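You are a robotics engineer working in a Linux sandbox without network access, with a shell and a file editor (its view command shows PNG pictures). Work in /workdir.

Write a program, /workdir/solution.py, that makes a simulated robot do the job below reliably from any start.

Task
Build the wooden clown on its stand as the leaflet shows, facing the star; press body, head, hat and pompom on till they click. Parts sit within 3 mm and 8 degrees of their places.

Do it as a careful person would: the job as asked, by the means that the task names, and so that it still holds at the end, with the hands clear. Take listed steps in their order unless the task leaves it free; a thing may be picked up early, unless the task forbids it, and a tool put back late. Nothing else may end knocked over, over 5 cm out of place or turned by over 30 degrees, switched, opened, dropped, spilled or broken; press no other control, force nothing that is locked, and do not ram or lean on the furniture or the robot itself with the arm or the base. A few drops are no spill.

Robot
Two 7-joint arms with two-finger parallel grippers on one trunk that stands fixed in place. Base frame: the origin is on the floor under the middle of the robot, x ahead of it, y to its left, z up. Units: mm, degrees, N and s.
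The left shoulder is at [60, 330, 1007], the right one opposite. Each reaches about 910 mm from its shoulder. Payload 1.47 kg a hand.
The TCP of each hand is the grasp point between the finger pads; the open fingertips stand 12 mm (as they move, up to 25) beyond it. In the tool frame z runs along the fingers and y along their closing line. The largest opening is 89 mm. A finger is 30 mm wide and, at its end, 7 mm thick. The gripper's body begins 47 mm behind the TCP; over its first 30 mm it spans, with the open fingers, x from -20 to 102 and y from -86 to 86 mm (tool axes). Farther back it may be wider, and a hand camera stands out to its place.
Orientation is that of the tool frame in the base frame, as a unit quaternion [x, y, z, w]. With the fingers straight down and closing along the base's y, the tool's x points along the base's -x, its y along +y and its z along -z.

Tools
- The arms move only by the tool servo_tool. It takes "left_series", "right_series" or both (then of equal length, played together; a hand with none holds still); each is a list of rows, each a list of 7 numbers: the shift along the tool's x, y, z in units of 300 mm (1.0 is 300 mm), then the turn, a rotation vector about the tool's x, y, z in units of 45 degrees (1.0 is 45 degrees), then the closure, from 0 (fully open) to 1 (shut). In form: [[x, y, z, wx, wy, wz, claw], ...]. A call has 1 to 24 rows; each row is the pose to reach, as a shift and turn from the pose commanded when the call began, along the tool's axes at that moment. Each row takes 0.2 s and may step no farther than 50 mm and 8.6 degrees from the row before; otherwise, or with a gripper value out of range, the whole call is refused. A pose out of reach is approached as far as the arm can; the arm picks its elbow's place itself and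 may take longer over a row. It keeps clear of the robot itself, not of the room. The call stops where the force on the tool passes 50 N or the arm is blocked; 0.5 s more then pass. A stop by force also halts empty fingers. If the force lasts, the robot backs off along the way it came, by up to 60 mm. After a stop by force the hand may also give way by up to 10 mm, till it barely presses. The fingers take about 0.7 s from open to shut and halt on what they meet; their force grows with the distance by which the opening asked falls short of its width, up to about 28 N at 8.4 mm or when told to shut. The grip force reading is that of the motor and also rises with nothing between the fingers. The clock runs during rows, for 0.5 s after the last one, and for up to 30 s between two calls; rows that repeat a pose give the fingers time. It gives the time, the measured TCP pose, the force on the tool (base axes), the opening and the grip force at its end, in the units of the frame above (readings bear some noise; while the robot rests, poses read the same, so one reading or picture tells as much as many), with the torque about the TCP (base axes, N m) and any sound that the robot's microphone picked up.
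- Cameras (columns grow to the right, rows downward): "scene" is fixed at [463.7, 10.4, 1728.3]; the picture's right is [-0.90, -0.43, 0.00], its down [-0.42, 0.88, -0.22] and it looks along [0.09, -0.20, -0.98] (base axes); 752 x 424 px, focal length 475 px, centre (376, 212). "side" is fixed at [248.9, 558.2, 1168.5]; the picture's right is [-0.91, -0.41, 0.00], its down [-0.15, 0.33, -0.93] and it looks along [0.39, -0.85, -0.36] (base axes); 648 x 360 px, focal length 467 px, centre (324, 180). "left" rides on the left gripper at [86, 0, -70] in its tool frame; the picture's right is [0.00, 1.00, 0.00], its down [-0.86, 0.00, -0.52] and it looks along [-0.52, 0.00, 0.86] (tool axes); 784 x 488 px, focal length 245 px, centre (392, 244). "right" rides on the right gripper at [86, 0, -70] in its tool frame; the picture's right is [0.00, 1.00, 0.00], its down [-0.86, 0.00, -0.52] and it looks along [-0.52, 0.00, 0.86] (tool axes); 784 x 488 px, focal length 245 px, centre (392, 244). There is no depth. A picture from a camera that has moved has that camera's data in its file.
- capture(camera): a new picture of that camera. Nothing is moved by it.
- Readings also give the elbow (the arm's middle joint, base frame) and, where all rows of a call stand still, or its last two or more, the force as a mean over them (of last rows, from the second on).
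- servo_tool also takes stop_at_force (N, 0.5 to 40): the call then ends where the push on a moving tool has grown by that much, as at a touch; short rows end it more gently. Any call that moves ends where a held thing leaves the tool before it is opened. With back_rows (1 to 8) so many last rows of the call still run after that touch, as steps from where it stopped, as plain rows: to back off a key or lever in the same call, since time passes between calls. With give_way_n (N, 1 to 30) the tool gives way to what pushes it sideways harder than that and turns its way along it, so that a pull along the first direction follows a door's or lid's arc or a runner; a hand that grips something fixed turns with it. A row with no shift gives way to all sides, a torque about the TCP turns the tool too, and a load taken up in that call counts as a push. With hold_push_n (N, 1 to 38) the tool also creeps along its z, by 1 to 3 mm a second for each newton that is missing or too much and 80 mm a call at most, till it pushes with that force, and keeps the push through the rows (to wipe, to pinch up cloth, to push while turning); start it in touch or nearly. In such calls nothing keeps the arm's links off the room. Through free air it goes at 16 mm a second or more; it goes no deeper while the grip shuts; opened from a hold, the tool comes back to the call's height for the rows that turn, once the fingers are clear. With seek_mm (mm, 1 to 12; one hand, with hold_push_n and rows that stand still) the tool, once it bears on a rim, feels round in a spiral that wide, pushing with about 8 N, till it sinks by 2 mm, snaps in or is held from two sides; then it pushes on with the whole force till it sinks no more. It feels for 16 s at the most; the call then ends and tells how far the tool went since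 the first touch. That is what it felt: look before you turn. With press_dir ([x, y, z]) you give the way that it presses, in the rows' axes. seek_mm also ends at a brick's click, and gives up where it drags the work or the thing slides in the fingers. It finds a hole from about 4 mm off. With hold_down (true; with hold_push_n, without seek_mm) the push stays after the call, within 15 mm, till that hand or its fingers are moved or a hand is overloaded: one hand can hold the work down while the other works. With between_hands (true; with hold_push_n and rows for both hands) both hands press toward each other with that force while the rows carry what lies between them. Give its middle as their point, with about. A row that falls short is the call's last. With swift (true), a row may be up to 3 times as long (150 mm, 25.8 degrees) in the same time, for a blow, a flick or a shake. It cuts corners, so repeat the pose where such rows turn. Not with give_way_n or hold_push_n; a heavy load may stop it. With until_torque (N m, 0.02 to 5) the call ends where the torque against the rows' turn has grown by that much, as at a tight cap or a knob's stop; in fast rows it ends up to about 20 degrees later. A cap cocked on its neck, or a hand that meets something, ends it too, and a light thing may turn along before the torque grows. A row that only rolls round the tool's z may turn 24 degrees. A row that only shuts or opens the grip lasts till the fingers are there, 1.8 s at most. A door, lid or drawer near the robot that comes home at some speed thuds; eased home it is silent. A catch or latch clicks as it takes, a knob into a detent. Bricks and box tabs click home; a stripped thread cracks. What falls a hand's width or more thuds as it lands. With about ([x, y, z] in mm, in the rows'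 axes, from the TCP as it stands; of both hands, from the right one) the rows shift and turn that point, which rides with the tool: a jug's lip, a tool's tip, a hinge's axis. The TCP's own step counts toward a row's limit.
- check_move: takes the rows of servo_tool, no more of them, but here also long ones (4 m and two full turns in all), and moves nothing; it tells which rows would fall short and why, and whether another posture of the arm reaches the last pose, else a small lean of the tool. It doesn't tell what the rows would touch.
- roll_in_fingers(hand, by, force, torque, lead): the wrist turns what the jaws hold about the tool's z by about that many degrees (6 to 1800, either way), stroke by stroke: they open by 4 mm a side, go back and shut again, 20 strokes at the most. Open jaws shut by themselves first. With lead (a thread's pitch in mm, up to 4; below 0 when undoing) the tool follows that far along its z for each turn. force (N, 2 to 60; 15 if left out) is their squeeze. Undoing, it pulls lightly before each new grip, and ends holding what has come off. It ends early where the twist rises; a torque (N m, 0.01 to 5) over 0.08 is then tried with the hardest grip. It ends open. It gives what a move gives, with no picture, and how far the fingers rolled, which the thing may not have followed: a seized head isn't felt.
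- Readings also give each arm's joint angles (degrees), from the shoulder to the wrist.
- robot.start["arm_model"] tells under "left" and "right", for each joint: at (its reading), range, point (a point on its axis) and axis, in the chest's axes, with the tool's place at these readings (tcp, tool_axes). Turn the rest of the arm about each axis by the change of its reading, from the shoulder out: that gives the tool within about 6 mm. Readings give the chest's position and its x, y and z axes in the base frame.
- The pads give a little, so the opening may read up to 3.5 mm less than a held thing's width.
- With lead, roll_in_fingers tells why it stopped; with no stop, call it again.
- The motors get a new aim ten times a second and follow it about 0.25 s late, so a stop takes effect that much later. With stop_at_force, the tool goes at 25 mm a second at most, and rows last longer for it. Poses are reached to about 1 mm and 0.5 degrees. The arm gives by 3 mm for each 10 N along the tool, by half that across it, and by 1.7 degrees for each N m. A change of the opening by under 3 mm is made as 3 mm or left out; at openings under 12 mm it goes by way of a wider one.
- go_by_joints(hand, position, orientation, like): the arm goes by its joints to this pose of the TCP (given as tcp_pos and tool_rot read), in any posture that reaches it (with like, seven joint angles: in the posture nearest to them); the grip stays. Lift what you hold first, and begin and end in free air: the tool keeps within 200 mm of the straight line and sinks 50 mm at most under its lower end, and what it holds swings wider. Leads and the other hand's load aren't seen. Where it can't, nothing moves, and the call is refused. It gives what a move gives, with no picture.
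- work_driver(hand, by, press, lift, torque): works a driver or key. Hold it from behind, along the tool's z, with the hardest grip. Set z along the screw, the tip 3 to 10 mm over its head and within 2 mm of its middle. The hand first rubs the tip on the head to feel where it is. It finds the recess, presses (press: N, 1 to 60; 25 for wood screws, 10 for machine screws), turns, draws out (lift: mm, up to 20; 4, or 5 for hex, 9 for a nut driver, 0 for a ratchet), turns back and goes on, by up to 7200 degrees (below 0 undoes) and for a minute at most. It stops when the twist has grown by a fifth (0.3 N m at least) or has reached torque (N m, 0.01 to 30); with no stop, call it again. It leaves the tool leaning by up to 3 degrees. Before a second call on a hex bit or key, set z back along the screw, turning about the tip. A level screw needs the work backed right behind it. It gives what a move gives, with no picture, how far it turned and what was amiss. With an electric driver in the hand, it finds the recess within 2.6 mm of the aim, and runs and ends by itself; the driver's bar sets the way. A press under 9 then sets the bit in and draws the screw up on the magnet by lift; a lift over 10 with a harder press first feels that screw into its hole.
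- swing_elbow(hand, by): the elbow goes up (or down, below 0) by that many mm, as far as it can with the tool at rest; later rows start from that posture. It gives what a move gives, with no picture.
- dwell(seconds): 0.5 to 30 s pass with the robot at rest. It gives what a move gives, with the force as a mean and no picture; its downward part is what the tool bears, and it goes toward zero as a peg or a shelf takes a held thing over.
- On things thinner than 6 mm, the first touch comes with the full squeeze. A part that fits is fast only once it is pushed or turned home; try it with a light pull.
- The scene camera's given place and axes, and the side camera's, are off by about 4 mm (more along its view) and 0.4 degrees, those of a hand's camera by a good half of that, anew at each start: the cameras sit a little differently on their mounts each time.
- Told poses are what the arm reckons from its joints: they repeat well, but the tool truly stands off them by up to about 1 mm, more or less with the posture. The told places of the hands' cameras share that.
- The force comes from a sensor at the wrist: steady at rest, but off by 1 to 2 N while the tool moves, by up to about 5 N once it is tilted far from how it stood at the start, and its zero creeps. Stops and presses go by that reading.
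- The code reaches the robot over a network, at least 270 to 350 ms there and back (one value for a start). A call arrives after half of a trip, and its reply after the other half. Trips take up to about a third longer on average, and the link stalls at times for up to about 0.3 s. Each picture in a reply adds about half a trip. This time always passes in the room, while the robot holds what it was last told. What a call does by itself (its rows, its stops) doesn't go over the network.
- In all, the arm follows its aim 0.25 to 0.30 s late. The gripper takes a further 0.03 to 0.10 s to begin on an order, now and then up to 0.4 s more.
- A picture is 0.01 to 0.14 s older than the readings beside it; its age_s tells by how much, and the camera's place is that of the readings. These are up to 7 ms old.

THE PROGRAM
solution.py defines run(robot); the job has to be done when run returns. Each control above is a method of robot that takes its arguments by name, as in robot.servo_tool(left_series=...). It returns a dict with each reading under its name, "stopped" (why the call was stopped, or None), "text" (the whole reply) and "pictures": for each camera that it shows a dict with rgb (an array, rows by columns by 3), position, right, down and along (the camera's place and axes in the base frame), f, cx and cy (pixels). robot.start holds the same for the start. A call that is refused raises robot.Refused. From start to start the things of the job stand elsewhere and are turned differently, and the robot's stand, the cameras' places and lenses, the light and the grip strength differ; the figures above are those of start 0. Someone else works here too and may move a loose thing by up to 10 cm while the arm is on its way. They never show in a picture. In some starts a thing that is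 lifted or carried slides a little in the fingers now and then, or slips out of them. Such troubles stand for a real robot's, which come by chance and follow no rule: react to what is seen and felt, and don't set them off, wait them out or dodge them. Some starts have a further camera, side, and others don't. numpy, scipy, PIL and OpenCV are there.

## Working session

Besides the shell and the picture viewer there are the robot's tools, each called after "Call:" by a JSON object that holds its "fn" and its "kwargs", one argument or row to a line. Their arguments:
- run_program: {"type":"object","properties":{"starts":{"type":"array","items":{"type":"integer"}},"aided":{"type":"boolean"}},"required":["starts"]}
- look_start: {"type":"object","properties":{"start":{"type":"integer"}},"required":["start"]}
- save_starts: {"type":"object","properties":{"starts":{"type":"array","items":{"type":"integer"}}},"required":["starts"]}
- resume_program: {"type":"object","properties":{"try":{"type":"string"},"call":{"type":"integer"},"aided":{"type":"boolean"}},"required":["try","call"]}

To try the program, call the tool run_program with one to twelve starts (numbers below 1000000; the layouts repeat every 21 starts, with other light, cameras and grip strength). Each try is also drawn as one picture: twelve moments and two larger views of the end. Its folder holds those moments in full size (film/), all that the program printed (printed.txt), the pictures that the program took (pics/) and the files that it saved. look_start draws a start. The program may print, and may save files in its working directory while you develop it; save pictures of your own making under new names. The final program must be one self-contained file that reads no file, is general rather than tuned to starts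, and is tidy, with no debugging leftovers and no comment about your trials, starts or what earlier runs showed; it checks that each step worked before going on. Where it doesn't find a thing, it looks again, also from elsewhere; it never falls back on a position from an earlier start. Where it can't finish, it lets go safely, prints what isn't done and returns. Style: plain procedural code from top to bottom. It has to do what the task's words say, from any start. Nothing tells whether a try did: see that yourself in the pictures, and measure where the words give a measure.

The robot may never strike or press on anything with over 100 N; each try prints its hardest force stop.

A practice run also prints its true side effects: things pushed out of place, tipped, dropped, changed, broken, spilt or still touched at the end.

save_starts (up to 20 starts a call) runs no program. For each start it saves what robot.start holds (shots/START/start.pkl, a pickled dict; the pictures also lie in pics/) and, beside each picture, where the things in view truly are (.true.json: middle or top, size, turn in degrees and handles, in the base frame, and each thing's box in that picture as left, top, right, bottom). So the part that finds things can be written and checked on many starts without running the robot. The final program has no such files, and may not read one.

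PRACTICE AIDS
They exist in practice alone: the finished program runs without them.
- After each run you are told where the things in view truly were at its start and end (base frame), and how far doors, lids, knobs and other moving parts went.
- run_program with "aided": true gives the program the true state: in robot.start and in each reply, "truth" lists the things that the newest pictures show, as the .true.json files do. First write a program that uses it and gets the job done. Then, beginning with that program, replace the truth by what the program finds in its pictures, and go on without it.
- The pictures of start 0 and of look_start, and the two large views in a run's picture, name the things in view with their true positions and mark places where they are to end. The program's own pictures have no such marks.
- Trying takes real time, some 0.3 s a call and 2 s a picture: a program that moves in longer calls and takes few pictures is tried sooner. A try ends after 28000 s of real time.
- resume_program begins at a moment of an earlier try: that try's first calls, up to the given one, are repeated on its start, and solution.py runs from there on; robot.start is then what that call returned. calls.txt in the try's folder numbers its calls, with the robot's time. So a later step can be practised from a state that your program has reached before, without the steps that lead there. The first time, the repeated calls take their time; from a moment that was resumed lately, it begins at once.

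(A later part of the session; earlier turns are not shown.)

```bash
cd /workdir && ls && wc -l src/*.py && cat src/d_arms.py
```

```text
ba_dev.py
bench.py
build.py
calfit.py
crop.py
crops.py
dev.py
drops.py
e.py
e1.py
e2.py
e3.py
e4.py
e5.py
ed.py
geo.py
groups.py
hard.py
kin.py
lean.py
lg
lib0.py
lib1.py
mkroom.py
mont.py
pics
pom.py
pom2.py
pom3.py
py
raw.py
rooms
runs
shapefit.py
shapes.tpl
shapevals.pkl
shots
show_truth.py
solution.py
src
src_014
src_015
src_016
src_017
src_018
src_019
start0
t1.py
tp.py
v.py
when.py
x_collect.py
x_survey.py
   112 src/a_head.py
    28 src/a_log.py
    62 src/b_shapes.py
    43 src/b_shapes2.py
    90 src/b_shapes3.py
   300 src/c_vision.py
   265 src/c_vision2.py
   430 src/d_arms.py
   198 src/e_survey.py
   426 src/f_plan.py
   720 src/g_hands.py
   177 src/h_job.py
  2851 total
# ---------------------------------------------------------------- arms

JOINT_LOW = np.array([-165, -105, -165, 30, -165, -75, -168.0])
JOINT_HIGH = np.array([165, 108, 165, 170, 165, 140, 168.0])
LINK_RADII = np.array([65, 65, 68, 62, 62, 58, 52, 46, 42, 48, 56, 54, 56, 48, 46.0])
RAISES = ((18, 0, 0), (40, 0, 0), (65, 0, 0), (95, 0, 0), (0, 0, 60), (40, 50, 0), (150, 30, 0), (90, 90, 0),
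          (30, 0, 130))       # ways of rising from a pose: up, towards the shoulder, and back along the fingers
EMPTY = 1.5            # fingers that shut further than this hold nothing


class Setback(Exception):
    """A step did not work as planned and has to be planned anew."""


class NoWay(Setback):
    """An arm was not moved, as no free way was found for it."""


def take_readings(reply):
    for hand in HANDS:
        ARMS[hand].update(
            pose=frame(reply[hand + '_tcp_pos'], Rotation.from_quat(reply[hand + '_tool_rot']).as_matrix()),
            joints=np.array(reply[hand + '_joint angles']), opening=reply[hand + '_width'],
            force=np.array(reply[hand + '_force']))
    LINK['time'] = reply['time']  # DEV
    heard = reply.get('text', '').partition('heard:')[2].partition('\n')[0]
    if heard: log('HEARD', heard)  # DEV
    LINK['clicks'] = LINK.get('clicks', 0) + ('snap' in heard or 'click' in heard)
    return reply


def load_arms(start):
    chest = np.array(start['chest position'])
    for hand in HANDS:
        model = start['arm_model'][hand]
        axes = unit(np.array(model['axis'], float))
        tool = Rotation.from_matrix(np.array(model['tool_axes']).T).as_matrix()
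        ARMS[hand] = dict(zero=np.array(model['at']), axes=axes, pivots=np.array(model['point']) + chest,
                          skews=np.array([np.cross(np.eye(3), axis) for axis in axes]),
                          tool=frame(np.array(model['tcp']) + chest, tool),
                          claw=0.0, mount=np.eye(4), load=None, trail=[], barred=[])
    take_readings(start)


def forward(hand, joints):
    """Tool poses for rows of joint angles, with a point on each joint's axis and that axis."""
    arm = ARMS[hand]
    angles = np.radians(np.atleast_2d(joints) - arm['zero'])[..., None, None]
    rotation, shift = np.tile(np.eye(3), (len(angles), 1, 1)), 0
    pivots, axes = [], []
    for i, skew in enumerate(arm['skews']):
        pivots.append(rotation @ arm['pivots'][i] + shift)
        axes.append(rotation @ arm['axes'][i])
        rotation = rotation @ (np.eye(3) + np.sin(angles[:, i]) * skew + (1 - np.cos(angles[:, i])) * (skew @ skew))
        shift = pivots[-1] - rotation @ arm['pivots'][i]
    return frame(shift, rotation) @ arm['tool'], np.stack(pivots, 1), np.stack(axes, 1)


def inverse(hand, poses, seed=None, rounds=30):
    """Joint angles for tool poses, and which are reached.  The elbow is kept upright and off the wall."""
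    poses = poses.reshape(-1, 4, 4)
    joints = np.tile([0.0, 30, 0, 80, 0, 45, 0], (len(poses), 1))
    if seed is None:
        side = 1 if hand == 'right' else -1
        joints[:, 0] = side * heading(poses[:, :3, 3] - 200 * poses[:, :3, 2] - ARMS[hand]['pivots'][0])
        rest = np.swapaxes(forward(hand, joints)[0][:, :3, :3], 1, 2) @ poses[:, :3, :3]
        roll = np.arctan2(rest[:, 1, 0] - rest[:, 0, 1], rest[:, 0, 0] + rest[:, 1, 1])
        joints[:, 6] = np.clip(side * np.degrees(roll), -165, 165)
    else:
        joints[:] = seed
    for step in range(rounds):
        now, pivots, axes = forward(hand, joints)
        error = np.c_[(poses[:, :3, 3] - now[:, :3, 3]) / 250,
                      np.radians(to_vector(poses[:, :3, :3] @ np.swapaxes(now[:, :3, :3], 1, 2)))]
        columns = np.concatenate([np.cross(axes, now[:, None, :3, 3] - pivots) / 250, axes], 2)
        jacobian = np.swapaxes(columns, 1, 2)
        early = step < rounds - 6
        pull = -np.radians(joints) * [0, 0, 0.3, 0, 0.09, 0, 0] * (early and seed is None)
        if early and hand == 'right':
            forearm = pivots[:, 3] + 40 * axes[:, 4] - 72 * axes[:, 3]
            inward = np.cross(axes[:, :3], forearm[:, None] - pivots[:, :3])[..., 1]
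            pull[:, :3] += inward * np.maximum(0, ROOM['wall'] + 135 - forearm[:, 1:2]) / 50000
        damped = jacobian @ columns + np.eye(6) * (0.01 if early else 1e-4)
        change = columns @ np.linalg.solve(damped, error[..., None] - jacobian @ pull[..., None])
        change = np.degrees(change[..., 0] + pull)
        change *= np.minimum(1, 20 / (np.abs(change).max(1, keepdims=True) + 1e-9))
        joints = np.clip(joints + change, JOINT_LOW, JOINT_HIGH)
    now = forward(hand, joints)[0]
    return joints, (length(poses[:, :3, 3] - now[:, :3, 3]) < 1) & (np.abs(poses - now)[:, :3, :3].max((1, 2)) < 0.006)


def strain(joints):
    """Grows from nothing as postures near a joint's limit, a straight arm or a wrist bent far back."""
    slack = np.minimum(joints - JOINT_LOW, JOINT_HIGH - joints)
    return (np.maximum(0, 1 - slack / 20) ** 2).sum(-1) + (np.maximum(0, -35 - joints[..., 5]) / 20) ** 2


def link_balls(hand, joints):
    """Tool poses, and the centres of balls (with LINK_RADII) that cover the arm."""
    poses, pivots, axes = forward(hand, joints)
    side = 1 if hand == 'left' else -1
    shoulder, elbow, wrist = pivots[:, 1], pivots[:, 3], pivots[:, 4]
    upper, fore, elbow_out, wrist_out = (side * axes[:, i] * sign for i, sign in ((2, -1), (4, -1), (3, 1), (5, 1)))
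    flange, knuckle = (poses[:, :3, 3] - back * poses[:, :3, 2] for back in (150, 250))
    return poses, np.stack([
        shoulder + 130 * upper, shoulder + 215 * upper, elbow - 20 * elbow_out, elbow + 72 * elbow_out,
        wrist - 310 * fore + 55 * elbow_out, wrist - 245 * fore + 20 * elbow_out, wrist - 180 * fore,
        wrist - 120 * fore + 55 * wrist_out, wrist - 60 * fore + 80 * wrist_out, wrist + 70 * wrist_out,
        wrist - 15 * wrist_out, (wrist + knuckle) / 2, knuckle, (knuckle + flange) / 2, flange], 1)


def edge_gap(points, lean=0.0):
    """How far points are from the side wall and from the foot of the leaflets, or from their leaning face."""
    ahead = np.interp(points[..., 1], *ROOM['leaflet']) - points[..., 0]
    return np.minimum(points[..., 1] - ROOM['wall'], 0.96 * ahead + lean * (points[..., 2] - ROOM['top']))


def room_gap(points):
    """How far points are from the table top, the side wall and the leaflets."""
    return np.minimum(points[..., 2] - ROOM['top'], edge_gap(points, 0.28))


def trunk_gap(points):
    """How far points are from the robot's trunk, which lies between, behind and below the shoulders."""
    mirrored = np.stack([points[..., 0], np.abs(points[..., 1]), points[..., 2]], -1)
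    return length(np.maximum(mirrored - ARMS['left']['pivots'][1], 0)) - 75


def hand_points(opening):
    opening = round(opening)
    if ('skin', opening) not in MODELS:
        pieces = hand_pieces(opening)
        MODELS['skin', opening] = np.concatenate([surface(pieces[:6], 4)[0], surface(pieces[6:], 9)[0]]
                                                 + [piece['corners'] for piece in pieces])
    return MODELS['skin', opening]


def hand_gap(poses, opening, points, most=60.0, webbed=False):
    """How far a hand at each of these poses stays from some points, up to most.

    A webbed hand also fills the space through which its fingers shut.
    """
    gaps, pieces = np.full(len(poses), float(most)), hand_pieces(opening)
    pieces = pieces[:10:2] + pieces[10:]
    if webbed:
        pieces.append(block((DARK,), (-15, 15, 0, 1 + opening / 2, -47), (-15, 15, 0, 1 + opening / 2, fingertip(18))))
    if not len(poses):
        return gaps
    spots = poses[:, :3, 3]
    points = points[((points > spots.min(0) - 180 - most) & (points < spots.max(0) + 180 + most)).all(1)]
    for start in range(0, len(poses) if len(points) else 0, 64):
        back = invert(poses[start:start + 64]).astype(np.float32)
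        x, y, z = np.swapaxes(back[:, :3, :3] @ points.T.astype(np.float32) + back[:, :3, 3:], 0, 1)
        y = np.abs(y)
        near = (z < 26 + most) & (z > -160 - most) & (y < opening / 2 + 48 + most) & (np.abs(x - 30) < 88 + most)
        near &= (z < -45 + most) | ((np.abs(x) < 19 + most) & (y < opening / 2 + 42 + most))
        owner = start + np.nonzero(near)[0]
        np.minimum.at(gaps, owner, distance_to(pieces, np.c_[x[near], y[near], z[near]]))
    return gaps


def points_of(things, spacing=None):
    points = np.concatenate([apply(thing['pose'], MODELS[thing['kind']]['points']) for thing in things]
                            + [np.zeros((0, 3))])
    return points if spacing is None else points[thin_out(points, spacing)]


def known_things(*but):
    return [thing for thing in THINGS if not thing.get('lost') and all(thing is not other for other in but)]


def standing_things():
    return [thing for thing in known_things() if all(thing is not ARMS[hand]['load'] for hand in HANDS)]


def arm_gaps(hand, joints, obstacles, other_joints=None):
    """How far an arm's links, short of the hand, stay from the room, the trunk, some points and the other arm."""
    poses, balls = link_balls(hand, joints)
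    gaps = np.minimum((room_gap(balls) - LINK_RADII).min(1), (trunk_gap(balls) - LINK_RADII)[:, 2:].min(1))
    high = obstacles[obstacles[:, 2] > balls[..., 2].min() - 120]
    if len(high):
        nearest = KDTree(high[thin_out(high, 12)]).query(balls[:, 6:], distance_upper_bound=130)[0]
        gaps = np.minimum(gaps, (nearest - LINK_RADII[6:]).min(1))
    if other_joints is not None:
        other_poses, others = link_balls(OTHER[hand], other_joints)
        apart = length(balls[:, :, None] - others[:, None]) - LINK_RADII[:, None] - LINK_RADII
        gaps = np.minimum(gaps, apart.min((1, 2)))
        for tools, links in ((poses, others), (other_poses, balls)):
            for back, radius in ((0, 35), (70, 60)):
                apart = length(backed(tools, back)[:, None, :3, 3] - links) - LINK_RADII - radius
                gaps = np.minimum(gaps, apart[:, :-2].min(1))
    return gaps


def free_gaps(hand, joints, obstacles, other_joints=None):
    """How far an arm, its hand and its load stay from everything, the other arm included."""
    arm, other = ARMS[hand], ARMS[OTHER[hand]]
    other_joints = other['joints'] if other_joints is None else other_joints
    other_pose, other_balls = link_balls(OTHER[hand], other_joints)
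    beside = [obstacles, apply(other_pose[0], hand_points(other['opening']))]
    if other['load'] is not None:
        beside.append(apply(other_pose[0] @ other['grip'], MODELS[other['load']['kind']]['points'][::4]))
    beside = np.concatenate(beside)
    poses = forward(hand, joints)[0]
    corners = np.concatenate([piece['corners'] for piece in hand_pieces(arm['opening'])])
    gaps = np.minimum(arm_gaps(hand, joints, beside, other_joints), hand_gap(poses, arm['opening'], beside, 40, True))
    if arm['load'] is not None:
        model = MODELS[arm['load']['kind']]
        corners = np.concatenate([corners, apply(arm['grip'], model['hull'][thin_out(model['hull'], 8)])])
        for i, local in enumerate(apply(invert(poses @ arm['grip']), beside)):
            near = local[length(local - model['middle']) < model['radius'] + 30]
            gaps[i] = (distance_to(model['core'], near) - 3).min(initial=gaps[i])
    corners = apply(poses, corners)
    gaps = np.minimum(gaps, (length(corners[:, :, None] - other_balls[0]) - LINK_RADII).min((1, 2)))
    return np.minimum(gaps, room_gap(corners).min(1))


def all_obstacles():
    return np.concatenate([points_of(standing_things(), 6), ROOM['clutter']])


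def leg_is_free(hand, start, end, obstacles):
    """Whether the straight way between two postures keeps clear, with the hand ahead and a load over the table."""
    arm = ARMS[hand]
    way = np.linspace(start, end, int(np.abs(end - start).max() / 3) + 3)
    ahead = forward(hand, way)[0][:, 0, 3]
    if ahead.min() < min(320 if arm['load'] is None else ROOM['front'] + 30, ahead[0], ahead[-1]) - 15:
        return False
    if any(np.abs(way - barred).max(1).min() < min(8, np.abs(start - barred).max()) for barred in arm['barred'][-4:]):
        return False
    ends = free_gaps(hand, way[[0, -1]], obstacles)
    needed = np.min([np.minimum(20, ends[i] - 2 + 0.4 * np.abs(way - way[i]).max(1)) for i in (0, -1)], 0)
    coarse = np.arange(len(way)) % 4 == 2
    return all((free_gaps(hand, way[some], obstacles) >= needed[some]).all() for some in (coarse, ~coarse) if some.any())


def way_out(hand, joints):
    """The end of a short, straight way that takes a hand from a tight spot to where it may safely swing about."""
    obstacles, steps = all_obstacles(), np.arange(8, 73, 8)
    gap = free_gaps(hand, joints[None], obstacles)[0]
    if gap > 17:
        return joints
    pose = forward(hand, joints)[0][0]
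    back, inward = -pose[:3, 2], unit((ARMS[hand]['pivots'][0] - pose[:3, 3]) * [1, 1, 0])
    ways = unit(np.r_[[back, UP, back + UP, inward, inward + UP], back + RNG.normal(0, 0.5, (7, 3))])
    postures, reached = inverse(hand, shifted(pose, ways[:, None] * steps[:, None]), joints, 9)
    gaps = np.where(reached, free_gaps(hand, postures, obstacles), -np.inf).reshape(len(ways), -1)
    worth = np.minimum(gaps, 22) - steps / 16 - np.arange(len(ways))[:, None] / 6
    worth[np.minimum.accumulate(gaps, 1) < min(gap - 1, 8)] = -np.inf
    return postures[worth.argmax()] if worth.max() > gap else joints


def get_clear(hand):
    arm = ARMS[hand]
    posture = way_out(hand, arm['joints'])
    if posture is not arm['joints']:
        glide(hand, forward(hand, posture)[0], 12)


def waypoints(hand, ends, obstacles, count):
    """Free postures for a way between two ends: raised from them, passed lately, and at random towards parking."""
    arm = ARMS[hand]
    poses = forward(hand, ends)[0]
    back = unit(arm['pivots'][0] - poses[:, :3, 3]) * [1, 1, 0]
    raised = [shifted(backed(poses, retreat), rise * UP + draw * back) for rise, draw, retreat in RAISES]
    raised, reached = inverse(hand, np.array(raised), np.tile(ends, (len(RAISES), 1)), 14)
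    enough = np.tile(np.minimum(20, free_gaps(hand, ends, obstacles)), len(RAISES))
    raised = raised[reached & (free_gaps(hand, raised, obstacles) >= enough)]
    strays = ends[0] + RNG.random((count, 1)) * (ends[1] - ends[0])
    strays += RNG.random((count, 1)) * (arm['parked'] - strays) * [1, 1, 1, 1, 0.5, 0.5, 0]
    strays += RNG.normal(0, 1, (count, 7)) * [10, 10, 8, 10, 20, 20, 20]
    others = np.clip([*arm['trail'][-8:], arm['parked'], *strays], JOINT_LOW + 3, JOINT_HIGH - 3)
    others = others[(forward(hand, others)[0][:, 0, 3] > 330) & (free_gaps(hand, others, obstacles) > 25)]
    return np.concatenate([raised, others])


def route(hand, goal, patience):
    """Postures that lead the arm freely to a goal: the shortest way by waypoints, whose legs are checked as needed."""
    ends, obstacles = np.array([ARMS[hand]['joints'], goal]), all_obstacles()
    if leg_is_free(hand, *ends, obstacles):
        return [goal]
    nodes = np.concatenate([ends, waypoints(hand, ends, obstacles, min(patience, 200))])
    costs = length((nodes[:, None] - nodes) * [1, 1, 0.7, 1, 0.4, 0.5, 0.3])
    costs += costs ** 2 / 150 + 15
    risks = 30 * strain(nodes) + 20 * (np.abs(nodes[:, 5] + 13) < 9)      # a straight wrist may flip
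    if ARMS[hand]['load'] is not None:       # a load is best carried low, and away from the table's edges
        ahead, _, height = (forward(hand, nodes)[0][:, :3, 3] - ROOM['top'] * UP).T
        risks += np.maximum(0, height - 80) / 3 + np.maximum(0, np.abs(ahead - 640) - 60) / 3
    costs += risks + risks[:, None]
    costs[0, 1] = costs[1, 0] = np.inf
    proven = np.zeros(costs.shape, bool)
    for _ in range(patience):
        onward = dijkstra(costs, indices=1, return_predecessors=True)[1]
        if onward[0] < 0:
            break
        way = [0]
        while way[-1] != 1:
            way.append(onward[way[-1]])
        for a, b in sorted(zip(way, way[1:]), key=lambda leg: min(leg)):
            proven[a, b] = proven[b, a] = proven[a, b] or leg_is_free(hand, nodes[a], nodes[b], obstacles)
            if not proven[a, b]:
                costs[[a, b]] += 6 * ~proven[[a, b]]
                costs[a, b] = np.inf
                costs = np.maximum(costs, costs.T)
                break
        else:
            log('route', hand, 'by', way, 'of', len(nodes), 'tries', _)  # DEV
            return list(nodes[way[1:]])
    raise NoWay('no free way for the %s arm' % hand)


def hop_size(hand, start, end, most):
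    """The share of a leg that go_by_joints can take at once, with the tool near its straight line."""
    hops = np.ceil(np.abs(end - start).max() / most + 1e-6)
    while hops < 10:
        spots = forward(hand, np.linspace(start, start + (end - start) / hops, 12))[0][:, :3, 3]
        if (length(spots - np.linspace(spots[0], spots[-1], 12)).max() < 110
                and spots[:, 2].min() > spots[[0, -1], 2].min() - 25):
            break
        hops += 1
    return 1 / hops


def travel(hand, goal, patience=400):
    """Takes an arm to a posture through free air: by its joints, but straight out of and into tight spots."""
    arm, most, end = ARMS[hand], 100.0, goal
    if np.abs(arm['joints'] - end).max() < 5:
        return glide(hand, forward(hand, end)[0], 12)
    get_clear(hand)
    goal = way_out(hand, end)
    way = route(hand, goal, patience)
    arm['trail'] += [arm['joints'], *way[:-1]]
    for _ in range(60):
        share = hop_size(hand, arm['joints'], way[0], most)
        hop = share * (way[0] - arm['joints'])
        posture = arm['joints'] + hop
        pose = forward(hand, posture)[0][0]
        try:
            reply = take_readings(LINK['robot'].go_by_joints(
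                hand=hand, position=pose[:3, 3].tolist(), like=posture.tolist(),
                orientation=Rotation.from_matrix(pose[:3, :3]).as_quat().tolist()))
            most = min(100.0, 1.3 * most)
        except LINK['robot'].Refused as refusal:
            log('refused', hand, arm['joints'], posture, 'other', ARMS[OTHER[hand]]['joints'], refusal)  # DEV
            if np.abs(hop).max() > 15:
                most = 0.6 * np.abs(hop).max()
                continue
            reply = glide(hand, [pose], stop_at_force=10)
        log('hop', hand, pose[:3, 3], 'q', posture.round(), 'dq', (arm['joints'] - posture).round(), reply['stopped'])  # DEV
        carry_loads(reply)
        if reply['stopped'] or length(arm['pose'][:3, 3] - pose[:3, 3]) > 15:
            log('STOPPED', remarks(reply), arm['pose'][:3, 3], pose[:3, 3])  # DEV
            arm['barred'].append(posture)
            raise Setback('the %s arm was stopped on its way' % hand)
        if np.abs(arm['joints'] - posture).max() > 40:
            way = route(hand, goal, patience)
        elif share == 1:
            way = way[1:]
            if not way and goal is not end:
                return glide(hand, forward(hand, end)[0], 12)
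            if not way:
                return carry_loads(take_readings(LINK['robot'].dwell(seconds=0.5)))
    raise Setback('the %s arm does not arrive' % hand)


def carry_loads(reply):
    """Moves what the hands hold along with them, and notices when it is gone."""
    if 'left the tool' in (reply['stopped'] or ''):
        take_readings(LINK['robot'].dwell(seconds=2))
    for hand in HANDS:
        arm = ARMS[hand]
        part = arm['load']
        if part is not None:
            part['pose'] = arm['pose'] @ arm['grip']
            if arm['opening'] < EMPTY:
                arm['load'] = None
                part.update(lost='seat' not in part, fallen=True, looked=False)
                raise Setback('the %s slipped out of the %s hand' % (part['kind'], hand))


def glide(hand, goals, stride=25.0, rest=0, **options):
    """Moves the tool along straight lines through some poses, by at most stride mm a row."""
    arm = ARMS[hand]
    here, way = arm['pose'], []
    for goal in goals:
        shift, swing = goal[:3, 3] - here[:3, 3], to_vector(goal[:3, :3] @ here[:3, :3].T)
        count = int(max(1, np.ceil(length(shift) / stride), np.ceil(length(swing) / 5)))
        shares = np.arange(1, count + 1)[:, None] / count
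        way += list(frame(here[:3, 3] + shares * shift, from_vector(shares * swing) @ here[:3, :3]))
        here = goal
    way += [here] * rest
    here = arm['pose']
    while way:
        steps = invert(here) @ np.array(way[:24])
        rows = np.c_[steps[:, :3, 3] / 300, to_vector(steps[:, :3, :3]) / 45, np.full(len(steps), arm['claw'])]
        reply = take_readings(LINK['robot'].servo_tool(**{hand + '_series': rows.tolist()}, **options))
        here, way = way[:24][-1], way[24:]
        log('glide', hand, arm['pose'][:3, 3], 'err', arm['pose'][:3, 3] - here[:3, 3], 'F', arm['force'], 'w', arm['opening'], (reply['stopped'] or '')[:90])  # DEV
        carry_loads(reply)
        if reply['stopped']:
            break
    return reply


def set_opening(hand, opening):
    """Moves the fingers and waits for them; an opening of nothing grips with full force."""
    ARMS[hand]['claw'] = float(np.clip(1 - opening / FULL_OPENING, 0, 1))
    return glide(hand, [ARMS[hand]['pose']], rest=2)


def snapshot(hand):
    """A picture from a hand's camera, with the places of both hands in it."""
    arm = ARMS[hand]
    shot = LINK['robot'].capture(camera=hand)
    picture = picture_from(shot['pictures'][hand])
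    arm['pose'] = picture['told'] @ invert(CAMERA_MOUNT)
    carry_loads(shot)
    picture.update(hand=hand, pose=picture['told'] @ arm['mount'],
                   hands=[(hand_pieces(ARMS[h]['opening'])[:10 if h == hand else None], ARMS[h]['pose']) for h in HANDS])
    if 'table' in arm:
        develop(picture, arm['table'])
    keep(picture, shot)  # DEV
    return picture


def picture_from(shot):
    axes = Rotation.from_matrix(np.array([shot['right'], shot['down'], shot['along']]).T).as_matrix()
    pose = frame(shot['position'], axes)
    return dict(raw=shot['rgb'], told=pose, pose=pose, f=shot['f'], centre=np.array([shot['cx'], shot['cy']], float),
                hand=None, hands=[])
```

```bash
cd /workdir && cat src/a_head.py && cat src/h_job.py
```

```text
"""Builds the wooden clown on its stand.

The hand cameras survey the table and calibrate themselves, and a model of every part is fitted
to the pictures.  Each part is then picked up, passed to the other hand or set down again where
the first grip does not suit its place, lined up over its peg while the free hand watches,
lowered by feel, pressed home if it clicks, and checked.

Units are mm, degrees and N.  A pose is a 4 x 4 matrix in the base frame.
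"""
import cv2
import numpy as np
from scipy import ndimage
from scipy.sparse.csgraph import dijkstra
from scipy.spatial import ConvexHull, KDTree
from scipy.spatial.transform import Rotation

HANDS = ('right', 'left')
OTHER = {'right': 'left', 'left': 'right'}
FULL_OPENING = 88.9
UP = np.array([0.0, 0.0, 1.0])
RNG = np.random.default_rng(0)

STEPS = dict(      # the leaflet: each part's seats on the stand (x, y, z, turn), how far its peg goes in, and whose it is
    shoe=dict(seats=((-15, 0, 14.5, 0), (15, 0, 14.5, 0)), entry=59.5, carrier='stand'),
    frill=dict(seats=((-15, 0, 26.8, 0), (15, 0, 26.8, 0)), entry=47.2, carrier='stand'),
    bead=dict(seats=((-15, 0, 35, 0), (15, 0, 35, 0)), entry=39, carrier='stand'),
    body=dict(seats=((0, 0, 59.6, 0),), entry=14.4, carrier='stand'),
    arm=dict(seats=((-19, 0, 98.2, 180), (19, 0, 98.2, 0)), entry=10.4, carrier='body'),
    ruff=dict(seats=((0, 0, 113, 0),), entry=22.5, carrier='body'),
    head=dict(seats=((0, 0, 122.4, 0),), entry=13.2, carrier='body'),
    hair=dict(seats=((0, 0, 162.4, 0),), entry=20, carrier='head'),
    hat=dict(seats=((0, 0, 170.6, 0),), entry=11.8, carrier='head'),
    pompom=dict(seats=((0, 0, 196.6, 0),), entry=7, carrier='hat'),
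    balloon=dict(seats=((42, 28, 2, 0),), entry=12, carrier='stand'))
CLICKING = dict(body=(52.8, 8), head=(39.9, 5.8), hat=(25.9, 5), pompom=(16, 0))   # top face and width of the peg on it
LOOSE = ('shoe', 'frill', 'bead', 'ruff', 'hair', 'balloon')
ROUND = ('frill', 'bead', 'ruff', 'hair', 'hat', 'pompom', 'balloon')
TWO_SIDED = ('frill', 'bead', 'ruff', 'hair')

LINK = {}      # the robot, and how many clicks it has heard
ARMS = {}      # for each hand: its kinematic chain, its readings, its camera and what it holds
ROOM = {}      # table, wall, leaflet and clutter, as surveyed
THINGS = []    # the stand, the rack and the parts, as last seen


# ---------------------------------------------------------------- poses

def frame(position=(0, 0, 0), rotation=np.eye(3)):
    """A pose, or an array of poses, from positions and rotation matrices."""
    position, rotation = np.asarray(position, float), np.asarray(rotation, float)
    pose = np.zeros(np.broadcast_shapes(position.shape[:-1], rotation.shape[:-2]) + (4, 4))
    pose[..., :3, :3], pose[..., :3, 3], pose[..., 3, 3] = rotation, position, 1
    return pose


def turn(axes, *angles):
    """Rotation matrices for successive turns about the moving axes, as in turn('ZY', 90, 45)."""
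    angles = np.stack(np.broadcast_arrays(*angles), -1)
    matrices = Rotation.from_euler(axes, angles.reshape(-1, len(axes)), degrees=True).as_matrix()
    return matrices.reshape(angles.shape[:-1] + (3, 3))


def from_vector(vector):
    return Rotation.from_rotvec(vector, degrees=True).as_matrix()


def to_vector(rotation):
    return Rotation.from_matrix(rotation).as_rotvec(degrees=True)


def invert(pose):
    back = np.swapaxes(pose[..., :3, :3], -1, -2)
    return frame(-(back @ pose[..., :3, 3:])[..., 0], back)


def apply(pose, points):
    """Points (n x 3) carried by a pose, or by each of several poses."""
    return points @ np.swapaxes(pose[..., :3, :3], -1, -2) + pose[..., None, :3, 3]


def shifted(pose, shift):
    return frame(pose[..., :3, 3] + shift, pose[..., :3, :3])


def backed(tools, distance):
    return shifted(tools, -distance * tools[..., :3, 2])


def length(vectors):
    return np.sqrt((np.asarray(vectors) ** 2).sum(-1))


def unit(vectors):
    return vectors / (length(vectors)[..., None] + 1e-12)


def angle_between(a, b):
    return np.degrees(np.arccos(np.clip((unit(a) * unit(b)).sum(-1), -1, 1)))


def swing_between(a, b):
    """The least turn that takes one direction to another."""
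    return from_vector(unit(np.cross(a, b)) * angle_between(a, b)[..., None])


def heading(vector):
    return np.degrees(np.arctan2(vector[..., 1], vector[..., 0]))


def aim(azimuth, tilt, roll=0.0):
    """Tool axes with the fingers tilted from straight down towards an azimuth; camera uppermost at no roll."""
    return turn('ZY', azimuth, -np.asarray(tilt)) @ np.diag([1.0, -1.0, -1.0]) @ turn('Z', roll)
# ---------------------------------------------------------------- the job

ACTIONS = {'pick': pick, 'pass': pass_over, 'set down': set_down, 'mount': mount, 'shove': shove}


def free_seats(kind):
    taken = [thing['seat'][0, 3] for thing in placed_things() if thing['kind'] == kind]
    return [seat for seat in seats_of(kind) if seat[0, 3] not in taken]


def unfinished(kind):
    """The parts of a kind that are still to be worked on, the most pressing first."""
    parts = [thing for thing in THINGS if thing['kind'] == kind
             and ('seat' not in thing or thing['fault'] and thing.get('corrections', 0) + thing.get('searches', 0) < 5)]
    return sorted(parts, key=lambda part: (not holder_of(part), 'seat' not in part, part.get('setbacks', 0) // 3,
                                           not part.get('fallen'), not part.get('lost')))


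def needs_a_look(part):
    doubtful = part['kind'] in MARKED or part.get('fallen') or part['score'] < SURE[part['kind']]
    return doubtful and not part.get('looked') and not holder_of(part)


def carry_out(part, moves):
    for move in moves:
        DEV['tag'] = part['kind'] + ' ' + move['action']; log('==', DEV['tag'], move['hand'], 'tilt %.0f' % angle_between((move.get('place', np.eye(4)) @ move.get('grip', move.get('tool')))[:3, 2], -UP), 'width', move.get('width'))  # DEV
        ACTIONS[move['action']](part, move)
    for arm in ARMS.values():
        arm['barred'] = []


def set_aside(part):
    """Takes a part of a later step out of the way, if it lies where the growing clown would hem it in."""
    empty_hands()
    stand = the('stand')
    if stand.get('lost') or part.get('lost') or length((centre_of(part) - centre_of(stand))[:2]) > 150:
        return
    moves = plan_aside(part)
    if moves and needs_a_look(part):
        inspect(part)
        return set_aside(part)
    carry_out(part, moves)


def move_balloon(part):
    """Plants the balloon in another hole of its rack, if that lets a hand get at a part; tells whether it does."""
    balloon, step = the('balloon'), STEPS['balloon']
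    former, costs = balloon['pose'], {}
    if (balloon is part or balloon.get('lost') or 'seat' in balloon or balloon.get('moves', 0) > 2 or former[2, 2] < 0.9
            or length(centre_of(balloon) - centre_of(part)) > 220 or the('rack').get('lost')):
        return False
    for along in RACK_HOLES:
        balloon['pose'] = the('rack')['pose'] @ frame((along, 0, 2))
        if length(balloon['pose'][:3, 3] - former[:3, 3]) > 30:
            costs[along] = pick_cost(part) + pick_cost(balloon)
    balloon['pose'] = former
    if not np.isfinite(min(costs.values())):
        return False
    log('move balloon', costs)  # DEV
    STEPS['balloon'] = dict(seats=((min(costs, key=costs.get), 0, 2, 0),), entry=14, carrier='rack')
    try:
        work(['balloon'])
    finally:
        STEPS['balloon'] = step
        balloon.pop('seat', None)
        balloon.update(moves=balloon.get('moves', 0) + 1, corrections=0, misses=0, tries=0)
        part['misses'] = 0
    return True


def check_clown():
    """Looks the clown over for parts that have been turned or knocked off since they were placed."""
    DEV['tag'] = 'check'  # DEV
    middle = 97 if 'seat' in the('body') else 40
    for kinds, height, slopes in ((('pompom',), 180, (65, 65)), (('shoe', 'arm', 'head', 'balloon'), middle, (70, 70, 45))):
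        parts = [part for part in placed_things() if part['kind'] in kinds]
        pictures = views_of(the('stand')['pose'][:3, 3] + height * UP, slopes, parts) if parts else []
        for part in parts if pictures else []:
            part['corrections'] = 1
            judge_seat(part, pictures)


def advance(part):
    """Does the next thing that a part needs."""
    for thing in THINGS:
        if thing.get('lost') and (thing['pose'] is not None or thing is part or thing['kind'] == 'stand'):
            return find_again(thing)
    if ROOM.pop('jostled', False):
        return check_clown()
    if 'seat' in part:
        return put_right(part)
    empty_hands(but=part)
    if needs_a_look(part):
        return inspect(part)
    hand = holder_of(part)
    failures = part.get('setbacks', 0) - ARMS[hand]['since'] if hand else 0
    seats = [place_of(part['kind'], seat) for seat in free_seats(part['kind'])]
    moves = plan_moves(part, seats, failures > 2) if (failures < 6 if hand else part.get('misses', 0) < 4) else []
    if not moves and hand:
        return put_away(hand)
    if not moves and not part.get('looked'):
        return inspect(part)
    if not moves:
        moves = plan_shove(part, obstacles_besides(part))
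        if not (moves and moves[0]['frees'] and part.get('shoves', 0) < 2) and move_balloon(part):
            return
    if not moves:
        raise Setback('no hand gets at the %s' % part['kind'])
    carry_out(part, moves)


def attempt(action, part):
    """Does something to a part; a setback is told and counted."""
    try:
        action(part)
    except Setback as setback:
        log('SETBACK', setback)  # DEV
        DEV['setbacks'] = DEV.get('setbacks', 0) + 1  # DEV
        print(setback)
        part['setbacks'] = part.get('setbacks', 0) + 1
    except Exception:  # DEV
        import traceback; log('EXCEPTION', traceback.format_exc()); print(traceback.format_exc()[-300:])  # DEV
        DEV['setbacks'] = DEV.get('setbacks', 0) + 5  # DEV


def work(kinds):
    """Works on the earliest part of some steps that needs it; tells whether they all come to sit as they should."""
    while True:
        due = [part for kind in kinds for part in unfinished(kind)]
        if not due:
            return True
        if DEV.get('setbacks', 0) > 26 or LINK['time'] > 4200: return False  # DEV
        due[0]['tries'] = due[0].get('tries', 0) + 1
        if due[0]['tries'] > 40 or any(thing.get('lost') and thing.get('searches', 0) > 2 for thing in THINGS):
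            return False
        attempt(advance, due[0])


def build():
    """Follows the leaflet step by step, and then checks the clown till nothing more has to be mended."""
    kinds = list(STEPS)
    for done in range(1, len(kinds) + 1):
        for part in [thing for thing in THINGS if thing['kind'] in kinds[done:-1]]:
            attempt(set_aside, part)
        if not work(kinds[:done]):
            return
    for _ in range(3):
        attempt(lambda stand: check_clown(), the('stand'))
        corrections = sum(part.get('corrections', 0) for part in THINGS)
        if not work(kinds) or corrections == sum(part.get('corrections', 0) for part in THINGS):
            return


def clear_hands():
    for hand in HANDS:
        try:
            put_away(hand)
            park(hand)
        except Setback as setback:
            print(setback)


def run(robot):
    LINK['robot'] = robot
    build_models()
    build_colour_table()
    load_arms(robot.start)
    try:
        survey(robot.start)
        build()
    except Setback as setback:
        print(setback)
    clear_hands()
    left = [thing for thing in THINGS if thing['kind'] in STEPS and ('seat' not in thing or thing['fault'])]
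    for part in left:
        print('not done: the %s %s' % (part['kind'], part['fault'] if 'seat' in part else 'is not mounted'))
    print('the clown is built' if THINGS and not left else 'the clown is not finished')
```

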